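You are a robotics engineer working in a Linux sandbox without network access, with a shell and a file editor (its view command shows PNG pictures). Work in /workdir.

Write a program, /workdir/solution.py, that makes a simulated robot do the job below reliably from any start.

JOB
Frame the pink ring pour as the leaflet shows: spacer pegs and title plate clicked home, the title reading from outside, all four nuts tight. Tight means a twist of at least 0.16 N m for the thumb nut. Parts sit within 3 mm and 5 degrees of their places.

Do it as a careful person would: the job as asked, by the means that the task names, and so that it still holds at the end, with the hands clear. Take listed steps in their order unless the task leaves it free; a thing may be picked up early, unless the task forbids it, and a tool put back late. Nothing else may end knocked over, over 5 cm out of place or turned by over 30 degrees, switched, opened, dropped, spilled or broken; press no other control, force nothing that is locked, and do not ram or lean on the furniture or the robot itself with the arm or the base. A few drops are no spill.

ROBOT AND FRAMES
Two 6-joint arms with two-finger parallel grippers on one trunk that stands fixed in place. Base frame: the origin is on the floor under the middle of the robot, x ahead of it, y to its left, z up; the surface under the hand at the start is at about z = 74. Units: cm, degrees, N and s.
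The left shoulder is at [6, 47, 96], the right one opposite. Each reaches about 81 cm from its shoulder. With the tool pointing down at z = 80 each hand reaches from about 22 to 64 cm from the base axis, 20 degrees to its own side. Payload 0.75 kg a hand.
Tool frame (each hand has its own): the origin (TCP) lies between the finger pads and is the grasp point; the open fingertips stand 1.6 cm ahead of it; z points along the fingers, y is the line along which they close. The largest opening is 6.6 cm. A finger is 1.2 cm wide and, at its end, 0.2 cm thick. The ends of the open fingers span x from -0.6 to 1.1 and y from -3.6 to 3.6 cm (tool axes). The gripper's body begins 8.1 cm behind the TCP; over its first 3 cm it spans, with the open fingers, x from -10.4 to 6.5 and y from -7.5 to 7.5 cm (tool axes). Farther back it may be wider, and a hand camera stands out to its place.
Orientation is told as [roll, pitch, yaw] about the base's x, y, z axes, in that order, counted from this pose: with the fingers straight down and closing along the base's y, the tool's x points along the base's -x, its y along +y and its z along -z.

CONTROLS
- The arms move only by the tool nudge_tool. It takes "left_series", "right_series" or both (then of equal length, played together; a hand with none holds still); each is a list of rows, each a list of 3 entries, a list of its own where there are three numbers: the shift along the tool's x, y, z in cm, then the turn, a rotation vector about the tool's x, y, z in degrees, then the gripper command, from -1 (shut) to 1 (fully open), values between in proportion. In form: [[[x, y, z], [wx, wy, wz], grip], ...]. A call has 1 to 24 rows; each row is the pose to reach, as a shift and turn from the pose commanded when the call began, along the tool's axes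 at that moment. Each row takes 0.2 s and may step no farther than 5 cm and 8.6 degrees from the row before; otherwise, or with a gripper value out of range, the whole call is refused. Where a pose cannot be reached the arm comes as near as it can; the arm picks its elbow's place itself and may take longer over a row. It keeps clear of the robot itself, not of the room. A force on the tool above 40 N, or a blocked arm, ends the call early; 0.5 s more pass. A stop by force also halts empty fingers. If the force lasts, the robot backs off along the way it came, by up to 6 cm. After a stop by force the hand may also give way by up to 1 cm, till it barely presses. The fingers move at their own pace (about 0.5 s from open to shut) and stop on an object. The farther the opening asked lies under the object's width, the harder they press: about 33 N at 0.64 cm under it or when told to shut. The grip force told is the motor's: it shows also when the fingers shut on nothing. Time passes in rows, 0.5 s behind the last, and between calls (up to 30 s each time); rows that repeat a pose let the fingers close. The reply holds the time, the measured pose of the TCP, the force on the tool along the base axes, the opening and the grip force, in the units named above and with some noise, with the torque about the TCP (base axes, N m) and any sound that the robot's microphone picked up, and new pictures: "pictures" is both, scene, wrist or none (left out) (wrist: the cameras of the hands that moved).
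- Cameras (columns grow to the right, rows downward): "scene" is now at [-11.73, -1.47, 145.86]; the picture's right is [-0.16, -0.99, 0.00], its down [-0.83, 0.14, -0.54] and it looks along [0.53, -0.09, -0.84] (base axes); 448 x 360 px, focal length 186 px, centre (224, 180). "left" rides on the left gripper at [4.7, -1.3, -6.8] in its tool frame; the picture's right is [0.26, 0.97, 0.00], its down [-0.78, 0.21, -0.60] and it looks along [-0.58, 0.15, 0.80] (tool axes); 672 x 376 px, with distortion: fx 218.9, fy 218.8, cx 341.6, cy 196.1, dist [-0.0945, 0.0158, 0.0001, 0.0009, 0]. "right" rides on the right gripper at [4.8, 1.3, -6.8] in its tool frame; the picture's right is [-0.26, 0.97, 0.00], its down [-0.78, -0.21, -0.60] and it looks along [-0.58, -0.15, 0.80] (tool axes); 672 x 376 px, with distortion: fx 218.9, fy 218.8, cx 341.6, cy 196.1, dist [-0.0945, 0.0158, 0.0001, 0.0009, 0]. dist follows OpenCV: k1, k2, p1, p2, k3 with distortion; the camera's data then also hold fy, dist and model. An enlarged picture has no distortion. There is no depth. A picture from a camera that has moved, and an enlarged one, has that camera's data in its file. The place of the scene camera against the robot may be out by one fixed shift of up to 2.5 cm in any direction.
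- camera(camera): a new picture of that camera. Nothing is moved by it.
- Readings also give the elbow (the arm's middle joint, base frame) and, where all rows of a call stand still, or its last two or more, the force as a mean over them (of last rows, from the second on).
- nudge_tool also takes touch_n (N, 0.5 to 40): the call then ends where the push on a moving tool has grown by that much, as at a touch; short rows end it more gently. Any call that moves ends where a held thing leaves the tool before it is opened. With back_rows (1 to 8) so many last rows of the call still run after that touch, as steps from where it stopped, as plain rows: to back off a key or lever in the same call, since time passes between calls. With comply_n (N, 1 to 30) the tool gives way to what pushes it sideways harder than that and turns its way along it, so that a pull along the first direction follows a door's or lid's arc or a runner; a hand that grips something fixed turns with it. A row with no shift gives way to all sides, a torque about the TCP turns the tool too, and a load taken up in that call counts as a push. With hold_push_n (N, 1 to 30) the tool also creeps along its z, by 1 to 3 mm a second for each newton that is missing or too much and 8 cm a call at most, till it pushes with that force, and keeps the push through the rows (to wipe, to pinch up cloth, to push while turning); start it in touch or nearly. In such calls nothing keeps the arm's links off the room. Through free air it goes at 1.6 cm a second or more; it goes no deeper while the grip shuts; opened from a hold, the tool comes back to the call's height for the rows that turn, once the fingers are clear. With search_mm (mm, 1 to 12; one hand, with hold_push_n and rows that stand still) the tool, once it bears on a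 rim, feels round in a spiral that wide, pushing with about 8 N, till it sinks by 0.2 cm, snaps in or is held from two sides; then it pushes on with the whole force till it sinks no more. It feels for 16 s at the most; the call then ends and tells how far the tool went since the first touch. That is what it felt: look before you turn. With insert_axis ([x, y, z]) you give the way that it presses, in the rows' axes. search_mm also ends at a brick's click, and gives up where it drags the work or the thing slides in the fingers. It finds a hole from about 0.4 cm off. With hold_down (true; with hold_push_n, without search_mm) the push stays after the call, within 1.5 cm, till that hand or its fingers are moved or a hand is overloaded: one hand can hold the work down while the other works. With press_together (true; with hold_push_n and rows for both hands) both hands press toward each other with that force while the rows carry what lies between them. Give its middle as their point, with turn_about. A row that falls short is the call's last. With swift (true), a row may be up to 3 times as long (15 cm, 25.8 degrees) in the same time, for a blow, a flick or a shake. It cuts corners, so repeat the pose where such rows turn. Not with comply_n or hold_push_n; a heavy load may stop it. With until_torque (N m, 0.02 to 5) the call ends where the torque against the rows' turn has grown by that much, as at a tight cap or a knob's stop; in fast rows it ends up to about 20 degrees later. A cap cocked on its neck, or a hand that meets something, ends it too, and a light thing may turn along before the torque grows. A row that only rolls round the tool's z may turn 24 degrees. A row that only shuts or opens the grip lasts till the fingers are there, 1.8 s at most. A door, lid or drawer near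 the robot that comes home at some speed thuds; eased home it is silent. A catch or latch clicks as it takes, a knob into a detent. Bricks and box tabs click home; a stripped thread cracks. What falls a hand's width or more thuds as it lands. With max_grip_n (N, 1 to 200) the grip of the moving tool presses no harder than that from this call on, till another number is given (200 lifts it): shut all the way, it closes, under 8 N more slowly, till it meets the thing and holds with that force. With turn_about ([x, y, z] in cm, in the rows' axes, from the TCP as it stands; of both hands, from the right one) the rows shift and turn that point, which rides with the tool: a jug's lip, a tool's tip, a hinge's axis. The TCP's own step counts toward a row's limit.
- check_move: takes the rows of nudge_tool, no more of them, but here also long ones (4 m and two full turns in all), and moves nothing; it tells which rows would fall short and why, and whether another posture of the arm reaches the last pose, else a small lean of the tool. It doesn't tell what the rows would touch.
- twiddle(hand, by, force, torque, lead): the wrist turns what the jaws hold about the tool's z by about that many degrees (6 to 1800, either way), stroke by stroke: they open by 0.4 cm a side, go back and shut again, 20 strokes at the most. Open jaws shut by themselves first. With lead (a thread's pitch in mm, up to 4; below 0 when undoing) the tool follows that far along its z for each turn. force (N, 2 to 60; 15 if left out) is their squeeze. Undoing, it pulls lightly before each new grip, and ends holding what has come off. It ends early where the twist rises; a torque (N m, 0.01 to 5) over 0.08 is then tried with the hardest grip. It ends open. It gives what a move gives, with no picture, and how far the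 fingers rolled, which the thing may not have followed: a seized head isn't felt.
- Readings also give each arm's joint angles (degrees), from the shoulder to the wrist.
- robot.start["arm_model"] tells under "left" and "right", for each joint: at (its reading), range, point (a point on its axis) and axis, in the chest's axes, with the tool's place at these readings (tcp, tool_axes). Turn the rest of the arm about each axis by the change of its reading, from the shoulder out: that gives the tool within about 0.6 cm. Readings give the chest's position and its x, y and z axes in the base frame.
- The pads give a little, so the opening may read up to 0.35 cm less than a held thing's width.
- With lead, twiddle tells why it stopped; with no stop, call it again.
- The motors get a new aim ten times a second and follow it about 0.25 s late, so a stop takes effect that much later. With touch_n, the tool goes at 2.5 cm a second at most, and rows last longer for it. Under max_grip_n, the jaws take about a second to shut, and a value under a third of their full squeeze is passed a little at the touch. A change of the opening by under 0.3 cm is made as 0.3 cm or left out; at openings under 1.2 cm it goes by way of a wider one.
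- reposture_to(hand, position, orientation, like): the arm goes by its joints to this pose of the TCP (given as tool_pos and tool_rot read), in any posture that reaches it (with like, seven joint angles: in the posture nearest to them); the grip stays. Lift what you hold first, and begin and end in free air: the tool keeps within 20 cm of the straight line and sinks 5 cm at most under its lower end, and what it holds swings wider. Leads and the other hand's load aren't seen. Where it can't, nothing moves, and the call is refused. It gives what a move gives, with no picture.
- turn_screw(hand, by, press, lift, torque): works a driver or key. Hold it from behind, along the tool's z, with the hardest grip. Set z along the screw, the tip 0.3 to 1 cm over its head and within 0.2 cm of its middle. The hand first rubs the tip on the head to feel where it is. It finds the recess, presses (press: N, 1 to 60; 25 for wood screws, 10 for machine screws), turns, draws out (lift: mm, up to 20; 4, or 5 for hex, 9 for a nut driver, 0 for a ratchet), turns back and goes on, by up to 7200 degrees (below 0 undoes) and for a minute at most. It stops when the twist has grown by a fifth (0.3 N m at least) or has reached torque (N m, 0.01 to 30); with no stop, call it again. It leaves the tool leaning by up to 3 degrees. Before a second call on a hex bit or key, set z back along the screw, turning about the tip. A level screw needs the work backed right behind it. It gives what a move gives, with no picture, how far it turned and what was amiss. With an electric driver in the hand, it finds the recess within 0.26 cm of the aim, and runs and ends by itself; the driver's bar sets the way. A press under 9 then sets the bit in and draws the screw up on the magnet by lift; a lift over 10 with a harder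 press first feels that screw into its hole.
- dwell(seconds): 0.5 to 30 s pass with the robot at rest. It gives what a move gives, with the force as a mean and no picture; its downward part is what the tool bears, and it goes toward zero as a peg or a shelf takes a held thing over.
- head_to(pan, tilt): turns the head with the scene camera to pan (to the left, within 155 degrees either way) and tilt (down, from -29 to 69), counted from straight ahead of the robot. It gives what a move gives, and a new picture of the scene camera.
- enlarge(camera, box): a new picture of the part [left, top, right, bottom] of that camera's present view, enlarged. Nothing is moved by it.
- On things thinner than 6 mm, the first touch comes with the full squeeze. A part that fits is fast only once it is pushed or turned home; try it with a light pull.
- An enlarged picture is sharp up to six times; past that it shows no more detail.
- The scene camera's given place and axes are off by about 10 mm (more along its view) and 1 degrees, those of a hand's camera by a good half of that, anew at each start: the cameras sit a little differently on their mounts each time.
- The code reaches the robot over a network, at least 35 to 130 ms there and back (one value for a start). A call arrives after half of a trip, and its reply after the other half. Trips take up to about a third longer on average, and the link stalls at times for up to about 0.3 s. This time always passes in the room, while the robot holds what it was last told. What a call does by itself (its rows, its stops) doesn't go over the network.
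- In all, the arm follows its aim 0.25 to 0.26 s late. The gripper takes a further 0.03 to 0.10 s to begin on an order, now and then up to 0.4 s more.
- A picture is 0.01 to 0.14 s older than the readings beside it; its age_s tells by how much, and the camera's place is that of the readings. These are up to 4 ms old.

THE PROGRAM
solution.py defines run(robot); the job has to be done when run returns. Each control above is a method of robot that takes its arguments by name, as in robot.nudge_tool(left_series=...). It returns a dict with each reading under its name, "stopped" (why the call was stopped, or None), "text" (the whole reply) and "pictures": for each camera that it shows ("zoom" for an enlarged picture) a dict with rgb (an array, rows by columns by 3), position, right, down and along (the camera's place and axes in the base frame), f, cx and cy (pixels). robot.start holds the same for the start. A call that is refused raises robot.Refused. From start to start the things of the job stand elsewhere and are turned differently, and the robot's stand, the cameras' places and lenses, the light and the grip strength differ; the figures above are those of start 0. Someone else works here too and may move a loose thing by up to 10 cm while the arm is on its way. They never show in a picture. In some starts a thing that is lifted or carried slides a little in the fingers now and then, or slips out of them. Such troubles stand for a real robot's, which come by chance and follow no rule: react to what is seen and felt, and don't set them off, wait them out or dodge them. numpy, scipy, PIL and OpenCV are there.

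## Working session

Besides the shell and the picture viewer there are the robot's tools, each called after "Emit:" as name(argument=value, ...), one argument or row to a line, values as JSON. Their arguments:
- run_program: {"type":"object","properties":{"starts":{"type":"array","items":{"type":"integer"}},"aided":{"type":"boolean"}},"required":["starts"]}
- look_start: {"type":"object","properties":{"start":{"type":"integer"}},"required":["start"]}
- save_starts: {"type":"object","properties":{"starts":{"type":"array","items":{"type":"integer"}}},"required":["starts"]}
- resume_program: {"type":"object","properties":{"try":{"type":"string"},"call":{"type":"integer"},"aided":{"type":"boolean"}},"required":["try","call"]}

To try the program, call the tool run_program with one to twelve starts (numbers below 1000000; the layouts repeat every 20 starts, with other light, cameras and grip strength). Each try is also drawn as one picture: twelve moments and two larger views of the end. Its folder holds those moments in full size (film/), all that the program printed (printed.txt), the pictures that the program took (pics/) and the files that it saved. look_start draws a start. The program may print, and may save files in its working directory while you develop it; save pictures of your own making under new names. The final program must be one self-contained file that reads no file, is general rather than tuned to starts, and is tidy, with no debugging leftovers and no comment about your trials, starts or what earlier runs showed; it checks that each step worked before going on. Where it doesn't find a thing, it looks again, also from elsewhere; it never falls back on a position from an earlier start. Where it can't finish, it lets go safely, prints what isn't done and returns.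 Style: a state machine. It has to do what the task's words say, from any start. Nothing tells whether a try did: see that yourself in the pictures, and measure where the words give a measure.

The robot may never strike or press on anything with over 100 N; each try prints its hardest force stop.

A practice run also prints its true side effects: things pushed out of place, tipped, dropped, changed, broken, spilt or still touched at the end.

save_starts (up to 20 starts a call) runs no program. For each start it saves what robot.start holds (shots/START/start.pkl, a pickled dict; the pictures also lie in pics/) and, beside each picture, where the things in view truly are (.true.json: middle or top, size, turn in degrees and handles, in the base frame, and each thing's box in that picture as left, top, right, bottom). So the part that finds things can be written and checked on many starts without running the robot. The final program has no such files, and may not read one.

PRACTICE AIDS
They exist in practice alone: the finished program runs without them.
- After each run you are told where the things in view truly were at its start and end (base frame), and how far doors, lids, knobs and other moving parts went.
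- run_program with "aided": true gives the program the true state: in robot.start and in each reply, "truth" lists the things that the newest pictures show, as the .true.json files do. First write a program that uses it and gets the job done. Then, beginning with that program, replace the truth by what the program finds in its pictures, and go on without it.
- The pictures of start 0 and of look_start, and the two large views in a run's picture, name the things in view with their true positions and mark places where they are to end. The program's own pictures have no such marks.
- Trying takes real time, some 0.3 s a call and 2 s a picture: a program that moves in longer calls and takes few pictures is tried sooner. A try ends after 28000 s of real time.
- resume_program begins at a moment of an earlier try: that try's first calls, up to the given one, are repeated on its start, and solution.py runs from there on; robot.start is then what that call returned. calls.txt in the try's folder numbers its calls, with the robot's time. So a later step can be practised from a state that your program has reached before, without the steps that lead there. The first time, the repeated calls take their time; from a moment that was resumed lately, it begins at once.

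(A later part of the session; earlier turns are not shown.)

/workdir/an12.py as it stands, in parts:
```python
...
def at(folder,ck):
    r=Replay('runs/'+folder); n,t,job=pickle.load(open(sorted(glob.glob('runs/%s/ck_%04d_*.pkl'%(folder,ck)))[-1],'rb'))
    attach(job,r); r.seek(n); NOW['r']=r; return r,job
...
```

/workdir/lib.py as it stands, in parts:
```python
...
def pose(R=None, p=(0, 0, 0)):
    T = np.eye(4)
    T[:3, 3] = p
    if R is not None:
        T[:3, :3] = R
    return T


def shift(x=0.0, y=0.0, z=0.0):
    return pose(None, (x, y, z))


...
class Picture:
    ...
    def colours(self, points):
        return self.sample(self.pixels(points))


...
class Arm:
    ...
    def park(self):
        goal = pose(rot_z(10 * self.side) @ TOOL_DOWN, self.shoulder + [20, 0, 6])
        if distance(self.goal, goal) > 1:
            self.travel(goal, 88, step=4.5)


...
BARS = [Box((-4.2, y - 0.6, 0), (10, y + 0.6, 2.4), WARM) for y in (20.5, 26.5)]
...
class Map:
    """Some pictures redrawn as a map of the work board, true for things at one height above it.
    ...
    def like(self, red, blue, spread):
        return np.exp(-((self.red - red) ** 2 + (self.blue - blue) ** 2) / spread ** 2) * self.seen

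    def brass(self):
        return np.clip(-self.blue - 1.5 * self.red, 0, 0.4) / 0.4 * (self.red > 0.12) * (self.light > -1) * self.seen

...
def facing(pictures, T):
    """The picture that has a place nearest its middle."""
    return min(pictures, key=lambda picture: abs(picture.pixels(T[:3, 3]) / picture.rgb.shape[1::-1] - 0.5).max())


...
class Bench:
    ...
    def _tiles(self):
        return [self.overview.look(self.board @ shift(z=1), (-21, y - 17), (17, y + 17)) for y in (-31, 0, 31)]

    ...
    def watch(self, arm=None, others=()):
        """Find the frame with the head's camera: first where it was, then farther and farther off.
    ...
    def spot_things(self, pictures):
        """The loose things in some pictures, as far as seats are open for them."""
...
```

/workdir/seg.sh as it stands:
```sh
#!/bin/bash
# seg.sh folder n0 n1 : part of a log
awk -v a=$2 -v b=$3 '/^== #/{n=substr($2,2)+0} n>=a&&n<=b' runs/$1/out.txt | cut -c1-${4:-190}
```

```bash
cd /workdir && cat src/g_bench.py
```

```text
# ---------------------------------------------------------------------------- what lies where

PIVOT, SWEEP = (1.4, 1.3), 15.6  # where on the board the frame can be turned, and the radius that this takes


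class Bench:
    """What is known of the work board: the frame, which of its seats are filled, and the loose things."""

    def __init__(self, overview, back, seen_back):
        self.overview = overview
        self.home = self.back = self.seen_back = back
        self.filled, self.loose = [], []
        self.refuted = []  # sightings that a hand's close look did not bear out
        overview.correction = back @ inverse(seen_back)
        self.board = back @ shift(z=-BACK_HEIGHT)
        self._find_board()

    def _fit_board(self, pictures, freedom, least):
        """The board's pose, if it is found, from at least so many guesses round where it was."""
        fits = []
        for x, y in sorted(np.ndindex(9, 9), key=lambda step: np.hypot(step[0] - 4, step[1] - 4)):
            guess = self.board @ shift(2.5 * (x - 4), 2.5 * (y - 4))
            fits.append(Fit(pictures, BOARD + RACKS, guess, freedom, (16, 12, 8, 5, 3, 2), [(SLAB, self.back)]))
            best = best_fit(fits)
            if best.quality > 0.6 and len(fits) >= least:
                return best.pose
        return None

    def _find_board(self):
        """Fit the board. Being wide, it also tells the head camera's slant better than the frame back does."""
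        pictures = self._tiles()
        board = self._fit_board(pictures, (3, 3, 1, 2, 2, 3), 1)
        if board is not None:
            guess = slide_to_edges(pictures[1], BACK, board @ levelled(inverse(board) @ self.back, BACK_HEIGHT), 12)
            change = self.back @ inverse(Fit(pictures, BACK, guess, (2, 2, 0.01, 0.01, 0.01, 3)).pose)
            self.board = levelled(change @ board, self.board[2, 3])
            self.overview.correction = change @ self.overview.correction

    def _tiles(self):
        return [self.overview.look(self.board @ shift(z=1), (-21, y - 17), (17, y + 17)) for y in (-31, 0, 31)]

    def frame(self):
        """The shape of the frame as far as it is built."""
        covered = PAINTING_SEAT in self.filled
        seats = [seat for seat in self.filled if not (covered and seat.kind is PEGS)]
        parts = [solid.placed(seat.pose) for seat in seats for solid in seat.kind.shape]
        return SLAB + STUDS + ([] if covered else GROMMETS) + parts

    def open_seats(self, seats):
        return [seat for seat in seats if seat not in self.filled]

    def ground(self):
        return [(BOARD + TABLE, self.board), (SLAB, self.back)]

    def obstacles(self, but=None):
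        return ([(RACKS + BARS + LEAFLET, self.board), (self.frame()[len(SLAB):], self.back)]
                + [thing.solid() for thing in self.loose if thing is not but])

    def screens(self, but=None):
        """What may hide a thing from a camera."""
        return [(RACKS, self.board), (self.frame(), self.back)] + [
            thing.solid() for thing in self.loose if thing is not but and not thing.kind.small]

    def station(self, yaw):
        """The frame's pose on the spot where it can be turned."""
        return flat(*apply(self.board, (*PIVOT, BACK_HEIGHT)), yaw)

    def drawn_out(self, station, azimuth, farthest):
        """The frame's pose when it is drawn from a station in some direction, as far as there is room."""
        rim = np.array([(x, y, -0.7) for x in np.linspace(-11, 11, 23) for y in np.linspace(-11, 11, 23)
                        if max(abs(x), abs(y)) > 10.9])
        poses = [shift(*rot_z(azimuth) @ [way, 0, 0]) @ station for way in range(farthest + 1)]
        others = [(RACKS + BARS, self.board)] + [thing.solid() for thing in self.loose
                                                 if self.sweep_gap(thing.kind, thing.pose) > 0.1]
        rims = np.array([apply(T, rim) for T in poses])
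        blocked = (least_gap(rims, others) < 0.9) | (apply(inverse(self.board), rims)[..., 0].min(1) < BOARD[0].low[0])
        return poses[max(np.r_[blocked, True].argmax() - 1, 0)]

    def sweep_gap(self, kind, T):
        return np.hypot(*(apply(T, kind.footprint) - self.station(0)[:3, 3])[:, :2].T).min() - SWEEP

    def free_spots(self, thing):
        """Level places on the board for a thing, clear of the other things and of the turning frame."""
        kind = thing.kind
        yaws = (0,) if len(kind.turns) > 2 else range(0, 360 // len(kind.turns), 45)
        spots = [self.board @ flat(x, y, kind.rest, yaw)
                 for x in np.arange(-16.4, 9, 2.4) for y in np.arange(-35, 36, 1.5) for yaw in yaws]
        feet = np.array([apply(T, kind.footprint) for T in spots])
        local = apply(inverse(self.board), feet)[..., :2]
        inside = (local > BOARD[0].low[:2] + 0.6) & (local < BOARD[0].high[:2] - 0.6)
        clear = least_gap(feet, self.obstacles(thing) + [(SLAB, self.back), (SLAB, self.home)]) > 1.3
        return [T for T, free in zip(spots, inside.all((1, 2)) & clear) if free and self.sweep_gap(kind, T) > 1]

    def watch(self, arm=None, others=()):
        """Find the frame with the head's camera: first where it was, then farther and farther off.

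        Gives the picture, or None if the frame is not to be seen in it.
        """
        picture = self.overview.look(shift(*self.back[:3, 3]), (-16, -17), (20, 17))
        picture.blockers = [(hand_solids(arm.width) + [HOUSING], arm.tool())] if arm else []
        shape, fits = self.frame(), []

        def attempt(guess):
            fit = Fit([picture], shape, guess, (1.5, 1.5, 0.02, 0.1, 0.1, 3), others=others)
            fit.quality *= fit.count > 100
            fits.append(fit)
            fits.sort(key=lambda fit: -fit.quality)

        def search(start, reach, yaws, enough):
            for yaw in yaws:
                if fits[0].quality < enough:
                    attempt(slide_to_edges(picture, shape, start @ flat(0, 0, 0, yaw), reach, others))

        attempt(self.back)
        search(self.back, 24, (0, -5, 5, -12, 12), 0.76)
        search(fits[0].pose, 16, (-2, 2), 0.66)
        search(self.back, 130, sorted(range(-42, 43, 6), key=abs), 0.6)
        for fit in fits[:3]:
            search(fit.pose, 16, (-2, 2, 0, -4, 4), 0.66)
        search(fits[0].pose, 16, (-1.5, 1.5, 0), 0.66)
        if fits[0].quality < 0.55:
            return None
        self.back = self.seen_back = levelled(fits[0].pose, self.home[2, 3])
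        return picture

    def locate(self, arm, wide, others=()):
        """Find where the frame is for a hand, in its picture. Gives the head's pictures of it, tied to that view."""
        picture, shape = self.watch(arm, others), self.frame()
        fits = [Fit([wide], shape, guess, (0.3, 0.3, 0.1, 0.3, 0.3, 0.6), others=others)
                for guess in (self.back, slide_to_edges(wide, shape, self.back, 14, others))]
        fits = [fit for fit in fits if fit.quality > 0.45 and near(fit.pose, self.back, 0.6 if picture else 2, 2.5)]
        self.seen_back = best_fit(fits).pose if fits else self.back
        if picture is None:
            return []
        picture.camera = self.seen_back @ inverse(self.back) @ picture.camera
        return [picture]

    def things(self, kind):
        return [thing for thing in self.loose if thing.kind is kind]

    def spot_things(self, pictures):
        """The loose things in some pictures, as far as seats are open for them."""
        built, found = [(self.frame()[len(SLAB):], self.back)], []
        if self.open_seats([PAINTING_SEAT]):
            found += find_painting(pictures, self.board, built)
        if self.open_seats(LOWER_SEATS + UPPER_SEATS):
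            found += find_rails(pictures, self.board, [(RACKS, self.board), (self.frame(), self.back)]
                                + [thing.solid() for thing in found])
        hiding = built + [thing.solid() for thing in found]
        for thing in Map(pictures, self.board, 1.0, hiding).small_things(self.back, self.open_seats(NUT_SEATS)):
            if self.is_over_frame(thing):
                picture = facing(pictures, thing.pose)
                thing.pose[:3, 3] = picture.on_level(picture.pixels(thing.pose[:3, 3]), thing.pose[2, 3] + BACK_HEIGHT)
            found.append(thing)
        return [thing for thing in found if any(seat.kind is thing.kind for seat in self.open_seats(SEATS))]

    def spot_on_frame(self, pictures):
        """The small things that lie on top of the frame, away from its studs."""
        found = Map(pictures, self.board, BACK_HEIGHT + RAIL_HEIGHT + 1, ()).small_things(self.back)
        return [thing for thing in found if self.is_over_frame(thing)
                and all(distance(thing.pose, self.back @ seat.pose) > 1.2 for seat in NUT_SEATS)]

    def is_over_frame(self, thing):
        return abs(apply(inverse(self.back), thing.pose[:3, 3])[:2]).max() < 11

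    def is_new(self, thing):
        """Whether a sighting adds to the list. There is only one plate."""
        known = self.things(thing.kind)
        return not known if thing.kind is PLATES else all(distance(thing.pose, other.pose) > 1.9 for other in known)

    def is_mounted(self, thing):
        return any(seat.kind is thing.kind and distance(self.back @ seat.pose, thing.pose) < 1 for seat in self.filled)

    def strikes(self, thing):
        return sum(other.kind is thing.kind and distance(thing.pose, other.pose) < 2.2 for other in self.refuted)

    def survey(self):
        """Find the frame and the board, and list the loose things, with the head's camera."""
        if self.watch() is None:
            raise Setback("the frame is not to be seen")
        pictures = self._tiles()
        board = self._fit_board(pictures, (3, 3, 0.02, 0.1, 0.1, 3), 9)
        if board is not None:
            self.board = levelled(board, self.board[2, 3])
        self.loose = [thing for thing in self.loose if thing.remembered]
        for thing in sorted(self.spot_things(pictures), key=self.strikes):
            if self.is_new(thing) and self.strikes(thing) < 2:
                self.loose.append(thing)
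```

```bash
cd /workdir && cat src/f_finding.py && cat an50.py && cat an12.py && cat an51.py
```

```text
# ---------------------------------------------------------------------------- finding the parts

SURE = 0.68  # the least quality of a fit that is believed


class Map:
    """Some pictures redrawn as a map of the work board, true for things at one height above it.

    `red`, `blue` and `light` are logarithmic, and counted from the board's own colour.
    """

    STEP = 0.2

    def __init__(self, pictures, board, height, others):
        xs, ys = np.arange(-20.6, 17, self.STEP), np.arange(-52, 52, self.STEP)
        local = np.stack(np.meshgrid(xs, ys, [height], indexing="ij"), -1)[:, :, 0]
        self.points, self.yaw, self.before_leaflet = apply(board, local), yaw_of(board), local[..., 0] < 15
        colour, nearest = np.ones(local.shape, np.float32), np.full(local.shape[:2], np.inf)
        for picture in pictures:
            off_centre = abs(picture.pixels(self.points) / picture.rgb.shape[1::-1] - 0.5).max(-1)
            better = picture.shows(self.points) & (off_centre < nearest)
            better[better] = picture.unblocked(self.points[better], others, 0.3)
            colour[better], nearest[better] = picture.colours(self.points)[better], off_centre[better]
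        self.seen, logs = nearest < np.inf, np.log(colour + 3)
        layers = np.stack([logs[..., 0] - logs[..., 1], logs[..., 2] - logs[..., 1], logs[..., 1]], -1)
        ground = layers[self.seen & (abs(local[..., 0] + 2) < 15) & (abs(local[..., 1]) < 37)]
        if len(ground) > 100:
            ground = ground[ground[:, 2] > np.percentile(ground[:, 2], 90) - 0.8]
            blueness = ground[:, 1] - ground[:, 0]
            layers -= np.median(ground[blueness >= np.percentile(blueness, 65)], 0)
        self.red, self.blue, self.light = np.moveaxis(layers, -1, 0)
        overexposed = (colour[..., 0] > 244) & (self.blue < -0.2)  # wood and brass that are redder than they show
        self.red[overexposed] = np.maximum(self.red[overexposed], 0.27)

    def like(self, red, blue, spread):
        return np.exp(-((self.red - red) ** 2 + (self.blue - blue) ** 2) / spread ** 2) * self.seen

    def brass(self):
        return np.clip(-self.blue - 1.5 * self.red, 0, 0.4) / 0.4 * (self.red > 0.12) * (self.light > -1) * self.seen

    def patches(self, field, length, width, least, rim=0.0, clear=0.8):
        """The poses of patches of this size that a field fills, best first. What lies round them counts against."""
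        span = np.arange(-length / 2 - 2, length / 2 + 2.1, self.STEP)
        xs, ys = np.meshgrid(span - span.mean(), span - span.mean(), indexing="ij")
        angles, scores = [0] if length == width else np.arange(-90, 90, 60 / length), []

        def off_axis(x, y, angle):
            along, across = np.tensordot(rot_z(-angle)[:2, :2], [x, y], 1)
            return np.hypot(np.maximum(abs(along) - (length - width) / 2, 0), across) - width / 2

        for angle in angles:
            off = off_axis(xs, ys, angle)
            inner, outer = off <= 0, abs(off - clear - 0.4) < 0.4
            kernel = inner / inner.sum() - rim * outer / outer.sum()
            scores.append(cv2.filter2D(field.astype(np.float32), -1, kernel, borderType=cv2.BORDER_CONSTANT))
        best, score, found = np.argmax(scores, 0), np.max(scores, 0), []
        while score.max() > least and len(found) < 8:
            place = np.unravel_index(score.argmax(), score.shape)
            point, yaw = self.points[place], angles[best[place]] + self.yaw
            found.append(flat(*point, yaw))
            x, y, _ = np.moveaxis(self.points - point, -1, 0)
            score[off_axis(x, y, yaw) < 0.7 * width] = 0
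        return found

    def small_things(self, back, with_nuts=True):
        """What may be pegs, nuts and the plate, each where it would be if it stood upright on the board."""
        brass = self.brass()
        nuts = self.patches((brass > 0.75) * 1.0, 1.8, 1.8, 0.42, 1.5) if with_nuts else []
        for T in nuts:
            brass[np.linalg.norm(self.points - T[:3, 3], axis=-1) < 1.7] = 0
        plates = [T @ flat(0, 0, 0, 90) for T in self.patches(np.minimum(brass / 0.45, 1), 5.4, 1.2, 0.25, 0.7)[:3]]
        white = self.like(0.1, -0.1, 0.075) * (self.light > -0.4)
        white[abs(apply(inverse(back), self.points)[..., :2]).max(-1) < 7] *= 0.72  # the grommets are white too
        pegs = self.patches(white * self.before_leaflet, 2.2, 2.2, 0.4, 1.0)
        found = (PEGS, pegs), (NUTS, nuts), (PLATES, plates)
        return [Thing(kind, shift(z=kind.rest - 1) @ T) for kind, poses in found for T in poses]


def find_painting(pictures, board, others):
    chart = Map(pictures, board, 4.2, others)
    pink = (chart.red + 0.6 * chart.blue > 0.27) * chart.seen
    fits = []
    for T in chart.patches(pink, 15, 15, 0.3)[:1]:
        picture = facing(pictures, T)
        for yaw in (0, -8, 8, -18, 18, -30, 30):
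            guess = slide_to_edges(picture, PAINTING, T @ flat(0, 0, -1.8, yaw), 24, others)
            fits.append(Fit([picture], PAINTING, guess, (2, 2, 0.1, 0.5, 0.5, 8), others=others))
    best = best_fit(fits)
    return [Thing(PAINTINGS, best.pose)] if best and best.quality > 0.45 else []


def find_rails(pictures, board, others):
    chart, rails = Map(pictures, board, RAIL_HEIGHT, others), []
    for T in chart.patches(chart.like(0.32, -0.48, 0.11), 19, 2.2, 0.45, 0.2, 1.4):
        picture, fits = facing(pictures, T), []
        for shape in (LOWER_RAIL, UPPER_RAIL):
            for along in (-1.5, 1.5):
                guess = slide_to_edges(picture, shape, T @ shift(along, 0, -RAIL_HEIGHT), 12, others)
                fits.append((Fit([picture], shape, guess, (2, 2, 0.15, 4, 0.5, 4), (6, 4, 3, 2), others), shape))
        fit, shape = max(fits, key=lambda pair: pair[0].quality)
        is_rack = np.mean(RACKS[0].gap(apply(inverse(board) @ fit.pose, LOWER_RAILS.footprint)) < 0.5) > 0.4
        is_new = all(abs(apply(inverse(rail.pose), fit.pose[:3, 3])[1]) > 2 for rail in rails)
        if fit.quality > 0.66 and is_new and not is_rack:
            lower = DRILLED_RAILS if is_drilled(picture, fit.pose) else LOWER_RAILS
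            rails.append(Thing(UPPER_RAILS if shape is UPPER_RAIL else lower, fit.pose))
    return rails


def is_drilled(picture, T):
    """Whether a rail has the plate's two dark holes in its top."""
    patch = np.stack(np.meshgrid(np.linspace(-0.7, 0.7, 15), np.linspace(-0.7, 0.7, 15), [RAIL_HEIGHT]), -1)[:, :, 0]
    lights = [picture.colours(apply(T, patch + [x, 0, 0])).mean(-1) for x in (-1.8, 1.8)]
    return all(light.min() < 0.72 * np.median(light) for light in lights)


def facing(pictures, T):
    """The picture that has a place nearest its middle."""
    return min(pictures, key=lambda picture: abs(picture.pixels(T[:3, 3]) / picture.rgb.shape[1::-1] - 0.5).max())


def legibility(picture, T):
    """How much the plate's face looks like its title, read the right way round."""
    face = np.stack(np.meshgrid(np.arange(0.45, -0.5, -0.05), np.arange(2.7, -2.75, -0.05), [0], indexing="ij"), -1)
    ink = -picture.colours(apply(T, face[:, :, 0])).mean(-1)
    return cv2.matchTemplate(ink, np.repeat(TITLE, 2, 0), cv2.TM_CCOEFF_NORMED).max()


def examine(thing, view, others, freedom=None):
    """Fit a thing to a hand's view of it: a wide picture and, for a small thing, an enlarged one."""
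    kind, freedom = thing.kind, thing.kind.lying if freedom is None else freedom
    upright, rng = levelled(thing.pose, thing.pose[2, 3]), np.random.default_rng(0)

    def slid(guess, picture):
        scale = picture.focal[0] / np.linalg.norm(guess[:3, 3] - picture.camera[:3, 3])
        return slide_to_edges(picture, kind.shape, guess, int(1.5 * scale), others, keep_level=not kind.small)

    def refined(guess, face_up):
        fit = Fit(view[-1:] if kind.small else view, kind.shape, guess, freedom, (12, 8, 5, 3, 3), others)
        if kind is PLATES and face_up:
            fit.pose = max(fit.pose, fit.pose @ flat(0, 0, 0, 180), key=lambda T: legibility(view[-1], T))
            fit.quality *= np.clip(legibility(view[-1], fit.pose) / 0.65, 0, 1) ** 2
        fit.quality *= min(fit.count / 45, 1)
        return fit

    def shaken(guess):
        return guess @ twist(rng.normal(size=6) * np.minimum(freedom, [0.3] * 3 + [15] * 3) * 0.7)

    def ranked(fits):
        return sorted(fits, key=lambda fit: -fit.quality)

    def best_of(guesses, face_up):
        rough = ranked(Fit(view[:1], kind.shape, slid(T, view[0]), freedom, (6, 4, 3, 2, 2), others) for T in guesses)
        fits = ranked(refined(T, face_up) for T in guesses[:1] + [fit.pose for fit in rough[:3]])
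        for k, guess in enumerate(guesses + [shaken(guesses[k % len(guesses)]) for k in range(14)]):
            if fits[0].quality < 0.88:
                fits = ranked(fits + [refined(T, face_up) for T in (slid(guess, view[-1]), shaken(fits[k % 2].pose))])
        return fits[0]

    best = best_of([thing.pose] + [upright @ T for T in kind.tilts], True)
    if best.quality < kind.doubtful:
        freedom = np.maximum(freedom, (0, 0, 0.5, 1, 3, 0))
        other = best_of([thing.pose] if thing.has_fallen() else [upright @ T for T in kind.fallen], False)
        return other if other.quality > max(best.quality + 0.05, 0.78) else best
    return best


from an12 import *
import io,contextlib
ims=[]
for ck in (52,987):
    f=glob.glob('runs/053_start59/ck_%04d_survey.pkl'%ck) or glob.glob('runs/053_start59/ck_00*_survey.pkl')
    r=Replay('runs/053_start59'); n,t,job=pickle.load(open(f[0],'rb')); attach(job,r); r.seek(n); NOW['r']=r
    b=job.bench
    for a in job.arms: a.park()
    b.watch(); pics=b._tiles()
    print([(t.kind.name,t.pose[:2,3].round(1)) for t in b.spot_things(pics)])
    m=Map(pics,b.board,1.0,[(BARS,b.board)]); m2=Map(pics,b.board,2.8,[])
    ims.append(np.vstack([m.brass()[::-1,::-1],m2.like(0.32,-0.48,0.11)[::-1,::-1]])*255)
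    for name,p,z in (('plate',(29.1,-3.9),1.0),('rack',(37.8,30),1.0),('nut',(29.5,-24.9),1),('rail',(49,-11.7),2.8),('rail',(49,-17.4),2.8),('table',(40,-42),1.0),('board',(34,-10),1)):
        mm=m if z==1 else m2
        i=np.unravel_index(np.hypot(*(mm.points[...,:2]-p).transpose(2,0,1)).argmin(),mm.red.shape); s=np.s_[i[0]-2:i[0]+3,i[1]-2:i[1]+3]
        print(name,'%.2f %.2f %.2f'%(np.median(mm.red[s]),np.median(mm.blue[s]),np.median(mm.light[s])),np.median(facing(pics,shift(*mm.points[i])).colours(mm.points[s]).reshape(-1,3),0))
cv2.imwrite('v/a.png',cv2.resize(np.hstack(ims).astype(np.uint8),None,fx=1.4,fy=1.4))
from lib import *
def at(folder,ck):
    r=Replay('runs/'+folder); n,t,job=pickle.load(open(sorted(glob.glob('runs/%s/ck_%04d_*.pkl'%(folder,ck)))[-1],'rb'))
    attach(job,r); r.seek(n); NOW['r']=r; return r,job
if __name__=='__main__':
  for ck in (334,383,496):
    r,job=at('034_start0',ck); h,b=job.hands,job.bench
    target,view=h.hover(job.place,5.1)
    r.i-=1; r.n-=1; head=b.overhead(h.arm,[h.thing.solid()])[0]
    others=[h.thing.solid()]
    print('rail rel',twist_of(inverse(target)@h.thing.pose))
    for name,pic in (('wrist',view[0]),('head',head)):
        for tag,shape,rest in (('slab+studs',SLAB+STUDS,[(b.frame()[9:],b.back)]),('painting',[s.placed(PAINTING_SEAT.pose) for s in PAINTING],[]),('all',b.frame(),[])):
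            f=Fit([pic],shape,b.seen_back,(1,1,.02,.1,.1,2),others=others+rest)
            print(name,tag,'%.2f'%f.quality,f.count,twist_of(inverse(b.seen_back)@f.pose),np.sqrt(np.diag(f.spread)))
        f=Fit([pic],LOWER_RAIL,h.thing.pose,(1,1,.3,1,1,2))
        print(name,'rail','%.2f'%f.quality,f.count,twist_of(inverse(h.thing.pose)@f.pose),np.sqrt(np.diag(f.spread)))
    if ck==334: sheet([drawn(view[0],[(b.frame(),b.seen_back)],2),drawn(head,[(b.frame(),b.seen_back),h.thing.solid()],2)],1)
import importlib,sys,pickle,io,contextlib,time
L=importlib.import_module(sys.argv[1]); sys.modules['lib']=L
globals().update(vars(L))
out={}
for folder in sorted(glob.glob('runs/05*_start*')+glob.glob('runs/04[4-9]_start*')):
    fs=sorted(glob.glob(folder+'/ck_*_survey.pkl')+glob.glob(folder+'/ck_*_make_room.pkl'))
    if not fs or not os.path.exists(folder+'/log.pkl'): continue
    r=Replay(folder)
    for f in fs[:1]+fs[3:4]+fs[-1:]:
        try:
            n,t,job=pickle.load(open(f,'rb')); attach(job,r); r.seek(n); NOW['r']=r
            with contextlib.redirect_stdout(io.StringIO()): job.bench.loose=[]; job.survey()
            out[f]=[(t.kind.name,t.pose[:2,3].round(1)) for t in job.bench.loose]
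        except BaseException as e: out[f]=[(repr(e)[:40],np.zeros(2))]
pickle.dump(out,open('sv_%s.pkl'%sys.argv[1],'wb'))
```

```bash
cd /workdir && cat src/k_job.py && ./seg.sh 055_start77 0 70 | cut -c1-220 | head -70
```

```text
# ---------------------------------------------------------------------------- the state machine

class Job:
    """Each state is a method that does one step, checks it, and returns the next state."""

    MOST_STEPS, MOST_SETBACKS = 400, 40

    def __init__(self, robot):
        self.robot, self.overview = robot, Overview(robot)
        self.arms = Arm(robot, "left"), Arm(robot, "right")
        self.bench = self.hands = self.turner = self.fitter = None
        self.seat = None  # the seat that is being filled
        self.place = None  # where on the frame the held part is to go
        self.placed = False  # whether a part lies on the seat, not yet found to be fast
        self.seen = None  # how that part was last seen, in the seat's axes
        self.origin = None  # where the picture was taken from
        self.station = None  # where the frame is being brought
        self.steps = self.setbacks = self.tries = self.doubts = self.searches = self.homeward = 0

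    def run(self, state):
        while state and self.steps < self.MOST_STEPS and self.setbacks < self.MOST_SETBACKS:
            state = self.step(state)
        self.finish()

    def step(self, state):
        self.steps += 1
        try:
            return state()
        except (Setback, self.robot.Refused, np.linalg.LinAlgError) as setback:
            print(f"{state.__name__}: {setback}")
            self.setbacks += 1
            return self.recover if self.bench else self.prepare

    # getting ready

    def prepare(self):
        """Find the frame back, and learn from it where the hands truly are."""
        for arm in self.arms:
            arm.resync()
            arm.park()
        pan, tilt = HEAD_AIMS[self.setbacks % len(HEAD_AIMS)]
        self.robot.head_to(pan=pan, tilt=tilt)
        first = self.overview.find_back()
        calibration = Calibration(self.arms, first)
        for arm in self.arms:
            used = calibration.learn(arm)
            arm.park()
            if used < 5:
                raise Setback(f"the {arm.name} hand hardly sees the frame back")
        last = self.overview.find_back()
        if np.linalg.norm(np.subtract(*self.overview.wide.pixels([first[:3, 3], last[:3, 3]]))) > 0.6:
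            raise Setback("the frame back has moved")
        self.bench = Bench(self.overview, calibration.back, last)
        self.hands = Hands(self.arms, self.bench)
        self.turner, self.fitter = Turner(self.hands), Fitter(self.hands)
        return self.survey

    def survey(self):
        for arm in self.arms:
            arm.park()
        self.bench.survey()
        return self.choose

    def search(self):
        """A part is missing: look again with the head, and then over the whole board with the hands."""
        bench, self.searches = self.bench, self.searches + 1
        if self.searches > 4:
            return None
        self.survey()
        points = [apply(bench.back @ self.seat.pose, (0, 0, -2))] if self.seat else []
        points += [apply(bench.board, (x + 2 * self.searches, side * y, 0))
                   for x, side in ((-15, 1), (-2, -1)) for y in range(-30, 31, 12)]
        for point in points:
            if self.missing():
                self.hands.look_for(self.missing(), point)
        if not self.missing():
            return self.choose
        bench.refuted.clear()
        return self.survey

    # deciding

    def due(self):
        """The open seats of the leaflet's present step."""
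        return next(filter(None, map(self.bench.open_seats, STEPS)), [])

    def missing(self):
        """The kinds of which fewer parts are known than that step needs."""
        kinds = [seat.kind for seat in self.due()]
        return {kind for kind in kinds if len(self.bench.things(kind)) < kinds.count(kind)}

    def choose(self):
        self.tries = 0
        if any(not self.searches or not self.bench.things(kind) for kind in self.missing()):
            return self.search
        if any(map(self.hands.needs_righting, self.bench.loose)):
            return self.stand_up
        if PAINTING_SEAT in self.due():
            self.seat = PAINTING_SEAT
            return self.take_painting
        if self.due():
            self.station, self.seat = self.turner.plan(self.due())
            return self.take if self.station is self.bench.back else self.make_room
        self.station, self.homeward = self.bench.home, self.homeward + 1
        return None if near(self.bench.back, self.station, 4, 25) or self.homeward > 2 else self.turn_frame

    # moving the frame and the parts about

    def make_room(self):
        """Put aside what the turning frame would hit."""
        self.survey()
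        for thing in self.turner.in_the_way():
            _, spot = self.hands.best_spot(thing)
            if spot is not None:
                return self.shift_to(thing, spot, self.make_room)
        return self.turn_frame

    def turn_frame(self):
        self.tries += 1
        self.turner.drag(self.station)
        if self.tries < 6 and not near(self.bench.back, self.station, 0.8 + 0.5 * self.tries, 3 + 3 * self.tries):
            return self.turn_frame
        self.turner.tried.append(self.station)
        return self.choose

    def stand_up(self):
        """Swing a part that has fallen over toward upright, and let it settle."""
        hands, thing = self.hands, next(filter(self.hands.needs_righting, self.bench.loose))
        way = hands.best_righting(thing)
        if way is None:
            thing.remembered = False
            hands.failures.append(thing.pose @ holding((0, 0, 0)))
            raise Setback(f"no hand reaches the fallen {thing.kind.name}")
        target = hands.fetch(thing, way.target, thing.kind.rolling)
        if target is None:
            return self.choose
        hands.set_down(target)
        thing.remembered = thing.has_fallen()
        return self.survey

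    def relay(self):
        """No hand can bring a part to the seat from where it lies, so one is first put where a hand can."""
        place = self.bench.back @ self.seat.pose
        options = [(*self.hands.best_spot(thing, place), thing) for thing in self.candidates()]
        _, spot, thing = min(options, key=lambda option: option[0])
        if spot is not None:
            return self.shift_to(thing, spot, self.take)
        for thing in self.candidates():
            if self.hands.confirm(thing, self.hands.look_from(thing.pose[:3, 3], 8)):
                self.turner.dead_ends.append(place)
        raise Setback(f"no {thing.kind.name} can be brought to its seat")

    def shift_to(self, thing, spot, then):
        target = self.hands.fetch(thing, spot, thing.kind.holds)
        if target is None:
            self.hands.failures.append(thing.pose @ holding((0, 0, 0)))
            return self.choose
        self.hands.set_down(target)
        return then

    # filling a seat

    def candidates(self):
        """The parts for the seat. Those that have come to lie on the frame go first, if a hand can take them."""
        things = self.bench.things(self.seat.kind)
        strays = filter(self.bench.is_over_frame, things)
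        return [thing for thing in strays if self.hands.best_spot(thing)[1] is not None] or things

    def take(self):
        hands, kind = self.hands, self.seat.kind
        place = self.bench.back @ self.seat.pose
        way = cheapest(hands.best_way(thing, place, kind.mounting) for thing in self.candidates())
        if way is None:
            return self.relay
        target = hands.fetch(way.thing, place, kind.mounting)
        if target is None:
            return self.choose
        self.place, self.tries = inverse(self.bench.back) @ target, 0
        return self.insert

    def take_painting(self):
        thing = self.bench.things(PAINTINGS)[0]
        self.fitter.take_painting(thing)
        self.place = self.seat.pose
        if not self.bench.is_over_frame(thing):
            self.origin = thing.pose
        return self.insert

    def insert(self):
        self.placed, self.tries = True, self.tries + 1
        if self.fitter.insert(self.place):
            self.tries = 0
            return self.verify
        if self.tries < 3:
            return self.insert
        self.hands.failures.append(self.hands.arm.goal)
        self.placed = False
        raise Setback(f"the {self.seat.kind.name} does not go in")

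    def verify(self):
        """Look at the seat, and tell from what is seen and what was felt whether it is done."""
        hands, bench, seat, kind = self.hands, self.bench, self.seat, self.seat.kind
        middle = (bench.back @ seat.pose)[:3, 3]
        in_view = self.tries == 0 and kind is not PAINTINGS and distance(hands.arm.goal, pose(None, middle)) < 9
        wide = hands.arm.look() if in_view else hands.look_from(middle, 7 if kind.small else 13)
        self.seen, self.tries = self.fitter.measure(seat, wide), self.tries + 1
        caught, done = self.fitter.judge(kind, self.seen)
        self.doubts = 0 if caught else self.doubts + 1
        if done:
            bench.filled.append(seat)
            self.placed, self.searches, self.doubts, self.turner.tried = False, 0, 0, []
            return self.choose
        if caught and self.tries < {PAINTINGS: 3, PEGS: 5}.get(kind, 12):
            return self.fasten
        if not caught and self.doubts < (3 if self.seen is None else 2):
            hands.failures.append(hands.arm.goal)
            return self.verify
        self.placed, self.doubts = False, 0
        if self.seen is None:
            raise Setback(f"the {kind.name} is not on its seat")
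        if kind is NUTS and caught and self.seen[2, 3] < 0.6:
            return None
        bench.loose.append(Thing(kind, bench.seen_back @ seat.pose @ self.seen, True))
        return self.choose

    def fasten(self):
        kind, seen = self.seat.kind, self.bench.seen_back @ self.seat.pose @ self.seen
        if kind is NUTS:
            self.fitter.tighten(seen, self.seen[2, 3])
        elif kind is PAINTINGS:
            self.fitter.nudge_painting(seen)
        else:
            self.fitter.press(kind, seen)
        return self.verify

    # setbacks and the end

    def recover(self):
        """Get the hand clear and empty, and find out how things stand."""
        self.empty_hand()
        return self.verify if self.placed else self.survey

    def empty_hand(self):
        """A held part is put back on the board, unless it may be caught on its seat."""
        hands, arm = self.hands, self.hands.arm
        thing, hands.thing = hands.thing, None
        if thing and self.placed:
            away = np.linalg.norm((inverse(self.bench.back @ self.seat.pose) @ arm.tool() @ hands.held)[:3, 3])
            thing, self.placed = thing if away > 1.1 else None, away < 4
        if thing is None or arm.width < 0.8:
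            if arm.tool()[2, 3] < CARRY_HEIGHT - 2:
                arm.open_to(WIDEST if tilt_of(arm.goal) < 125 else arm.width + 0.8)
                arm.withdraw()
            arm.resync()
            return
        if arm.tool()[2, 3] < CARRY_HEIGHT:
            arm.move(shift(z=4) @ arm.goal, 0.8, rest=2)
        arm.resync()
        hands.thing, self.placed = thing, False
        if thing.kind is PAINTINGS:
            hands.carry(self.origin @ propped(19), 1.5)
            self.fitter.lay_painting(shift(z=-0.4) @ self.origin)
        else:
            hands.put_down()

    def finish(self):
        for _ in range(3):
            try:
                if self.bench:
                    self.empty_hand()
                for arm in self.arms:
                    arm.park()
                break
            except (Setback, self.robot.Refused) as setback:
                print(f"finish: {setback}")
        undone = [seat.kind.name for seat in (self.bench.open_seats(SEATS) if self.bench else SEATS)]
        print("Not done: " + ", ".join(undone) + "." if undone else "The picture is framed.")


def run(robot):
    job = Job(robot)
    job.run(job.prepare)
== #0 0s prepare
  learned left 9 offsets [ 0.18 -0.02 -0.03 -1.3  -1.65 -2.65] back [47.62 -5.76 75.84  0.27  0.  ]
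  learned right 9 offsets [-0.79 -0.13 -0.06  0.58  1.37 -2.44] back [46.77 -6.39 75.8  -0.71  0.  ]
== #50 91s survey
  watch #51 True [46.77 -6.39 75.8  -0.69  0.  ] 0.0s
  survey 1.8s picture [48.6 17.1 -0.6]; upper rail [ 48.4 -39.3  -0.7]; upper rail [ 48.5 -28.1  -0.7]; spacer peg [31.1 21.7 -1. ]; spacer peg [37.1  9.4 -1. ]; spacer peg [61.9 44.4 -1. ];
== #54 91s choose
  plan 0.8s back [46.77 -6.39 75.8  -0.69  0.  ] seat 3 stay True
== #54 91s take
  examine spacer peg #57 q 0.27 [ 59.9  -43.64  75.85   8.03  38.02] (was [ 60.38 -45.02  76.2   -0.97   0.  ]) 5.3s
take: the spacer peg is not where it was seen
== #57 100s recover
== #60 109s survey
  watch #62 True [46.77 -6.39 75.8  -0.69  0.  ] 0.0s
  survey 1.9s picture [48.6 17.1 -0.6]; upper rail [ 48.4 -39.3  -0.7]; upper rail [ 48.5 -28.1  -0.7]; spacer peg [31.1 21.7 -1. ]; spacer peg [37.1  9.4 -1. ]; spacer peg [61.9 44.4 -1. ];
== #65 112s choose
  plan 1.0s back [46.77 -6.39 75.8  -0.69  0.  ] seat 3 stay True
== #65 112s take
  examine spacer peg #69 q 0.28 [ 59.08 -45.64  76.33   4.6   47.39] (was [ 60.39 -45.02  76.2   -0.96   0.  ]) 5.4s
take: the spacer peg is not where it was seen
== #69 123s recover
```

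```bash
cd /workdir && grep -n "survey " runs/055_start77/out.txt | head -2 | cut -c1-900; ls runs/055_start77 | head -30; cat > an60.py <<'E'
from an12 import *
import io,contextlib,sys
folder,ck=sys.argv[1],int(sys.argv[2])
r,job=at(folder,ck); b=job.bench
for a in job.arms: a.park()
b.watch(); pics=b._tiles()
print([(t.kind.name,t.pose[:2,3].round(1)) for t in b.spot_things(pics)])
m=Map(pics,b.board,1.0,[(BARS,b.board)]); m2=Map(pics,b.board,2.8,[])
white=m.like(0.1,-0.1,0.075)*(m.light>-0.4)
ims=np.vstack([white[::-1,::-1],m.brass()[::-1,::-1],m2.like(0.32,-0.48,0.11)[::-1,::-1]])*255
cv2.imwrite('v/b.png',cv2.resize(ims.astype(np.uint8),None,fx=1.5,fy=1.5))
cv2.imwrite('v/a.png',np.hstack([cv2.resize(p.rgb.astype(np.uint8),(480,480*p.rgb.shape[0]//p.rgb.shape[1]))[:380,:,::-1] for p in pics[::-1]]))
for a in sys.argv[3:]:
    name,x,y,z=a.split(','); p=(float(x),float(y)); mm=m if float(z)==1 else m2
    i=np.unravel_index(np.hypot(*(mm.points[...,:2]-p).transpose(2,0,1)).argmin(),mm.red.shape); s=np.s_[i[0]-2:i[0]+3,i[1]-2:i[1]+3]
    print(name,'%.2f %.2f %.2f'%(np.median(mm.red[s]),np.median(mm.blue[s]),np.median(mm.light[s])),np.median(facing(pics,shift(*mm.points[i])).colours(mm.points[s]).reshape(-1,3),0))
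E
python3 an60.py 055_start77 50 peg,31.1,21.7,1 peg,37.1,9.4,1 peg,38,31.4,1 table,61.9,44.4,1 table,60.4,-45,1 board,34,-10,1 rail,48.4,-39.3,2.8 rail,48.5,-28.1,2.8 rail,48.5,-33.7,2.8 rail,48.5,-22.5,2.8
```

```text
6:  survey 1.8s picture [48.6 17.1 -0.6]; upper rail [ 48.4 -39.3  -0.7]; upper rail [ 48.5 -28.1  -0.7]; spacer peg [31.1 21.7 -1. ]; spacer peg [37.1  9.4 -1. ]; spacer peg [61.9 44.4 -1. ]; spacer peg [30.  30.3 -1. ]; spacer peg [ 60.4 -45.   -1. ]; spacer peg [28.  41.3 -1. ]; spacer peg [61.4 17.6 -1. ]; spacer peg [61.4 13.4 -1. ]; thumb nut [ 56.  -44.5  -1. ]; title plate [ 56.8 -22.4  87.9]
15:  survey 1.9s picture [48.6 17.1 -0.6]; upper rail [ 48.4 -39.3  -0.7]; upper rail [ 48.5 -28.1  -0.7]; spacer peg [31.1 21.7 -1. ]; spacer peg [37.1  9.4 -1. ]; spacer peg [61.9 44.4 -1. ]; spacer peg [30.  30.3 -1. ]; spacer peg [28.  41.3 -1. ]; spacer peg [61.4 17.8 -1. ]; spacer peg [61.4 13.6 -1. ]; thumb nut [ 56.  -44.6  -1. ]; title plate [ 56.8 -22.4  87.9]; spacer peg [ 60.4 -45.   -1. ]
calls.txt
ck_0000_prepare.pkl
ck_0050_survey.pkl
ck_0054_choose.pkl
ck_0054_take.pkl
ck_0057_recover.pkl
ck_0060_survey.pkl
ck_0065_choose.pkl
ck_0065_take.pkl
ck_0069_recover.pkl
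ck_0072_survey.pkl
ck_0078_choose.pkl
ck_0078_take.pkl
ck_0081_recover.pkl
ck_0084_survey.pkl
ck_0089_choose.pkl
ck_0089_take.pkl
ck_0099_insert.pkl
ck_0116_verify.pkl
ck_0119_choose.pkl
ck_0119_take.pkl
ck_0128_insert.pkl
ck_0146_verify.pkl
ck_0149_choose.pkl
ck_0149_take.pkl
ck_0161_insert.pkl
ck_0178_verify.pkl
ck_0181_choose.pkl
ck_0181_take.pkl
ck_0185_recover.pkl
  watch #51 True [46.77 -6.39 75.8  -0.69  0.  ] 0.0s
[('picture', array([48.6, 17.1])), ('upper rail', array([ 48.4, -39.3])), ('upper rail', array([ 48.5, -28.1])), ('spacer peg', array([31.2, 21.7])), ('spacer peg', array([30. , 30.5])), ('spacer peg', array([61.8, 44.4])), ('spacer peg', array([37.7,  9.4])), ('spacer peg', array([28. , 41.3])), ('spacer peg', array([ 60.4, -45. ])), ('spacer peg', array([61.4, 17.6])), ('spacer peg', array([61.3, 13.4])), ('thumb nut', array([ 56. , -44.5])), ('title plate', array([ 56.7, -22.3])), ('title plate', array([ 32.5, -11.6])), ('title plate', array([31.7, -0.7]))]
peg 0.08 -0.05 0.12 [253.9  253.8  253.03]
peg 0.08 -0.04 0.13 [254.67 254.65 254.41]
peg 0.08 -0.05 0.12 [252.36 252.27 245.14]
table 0.08 -0.10 0.13 [254.77 254.73 240.42]
table 0.08 -0.08 0.13 [254.8  254.72 245.91]
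board -0.01 0.01 0.03 [212.07 232.01 243.9 ]
rail 0.27 -0.40 0.12 [254.76 254.79 177.12]
rail 0.27 -0.39 0.12 [254.69 254.33 178.03]
rail 0.27 -0.30 0.12 [254.87 254.82 195.62]
rail 0.27 -0.33 0.12 [254.67 254.63 190.37]
```

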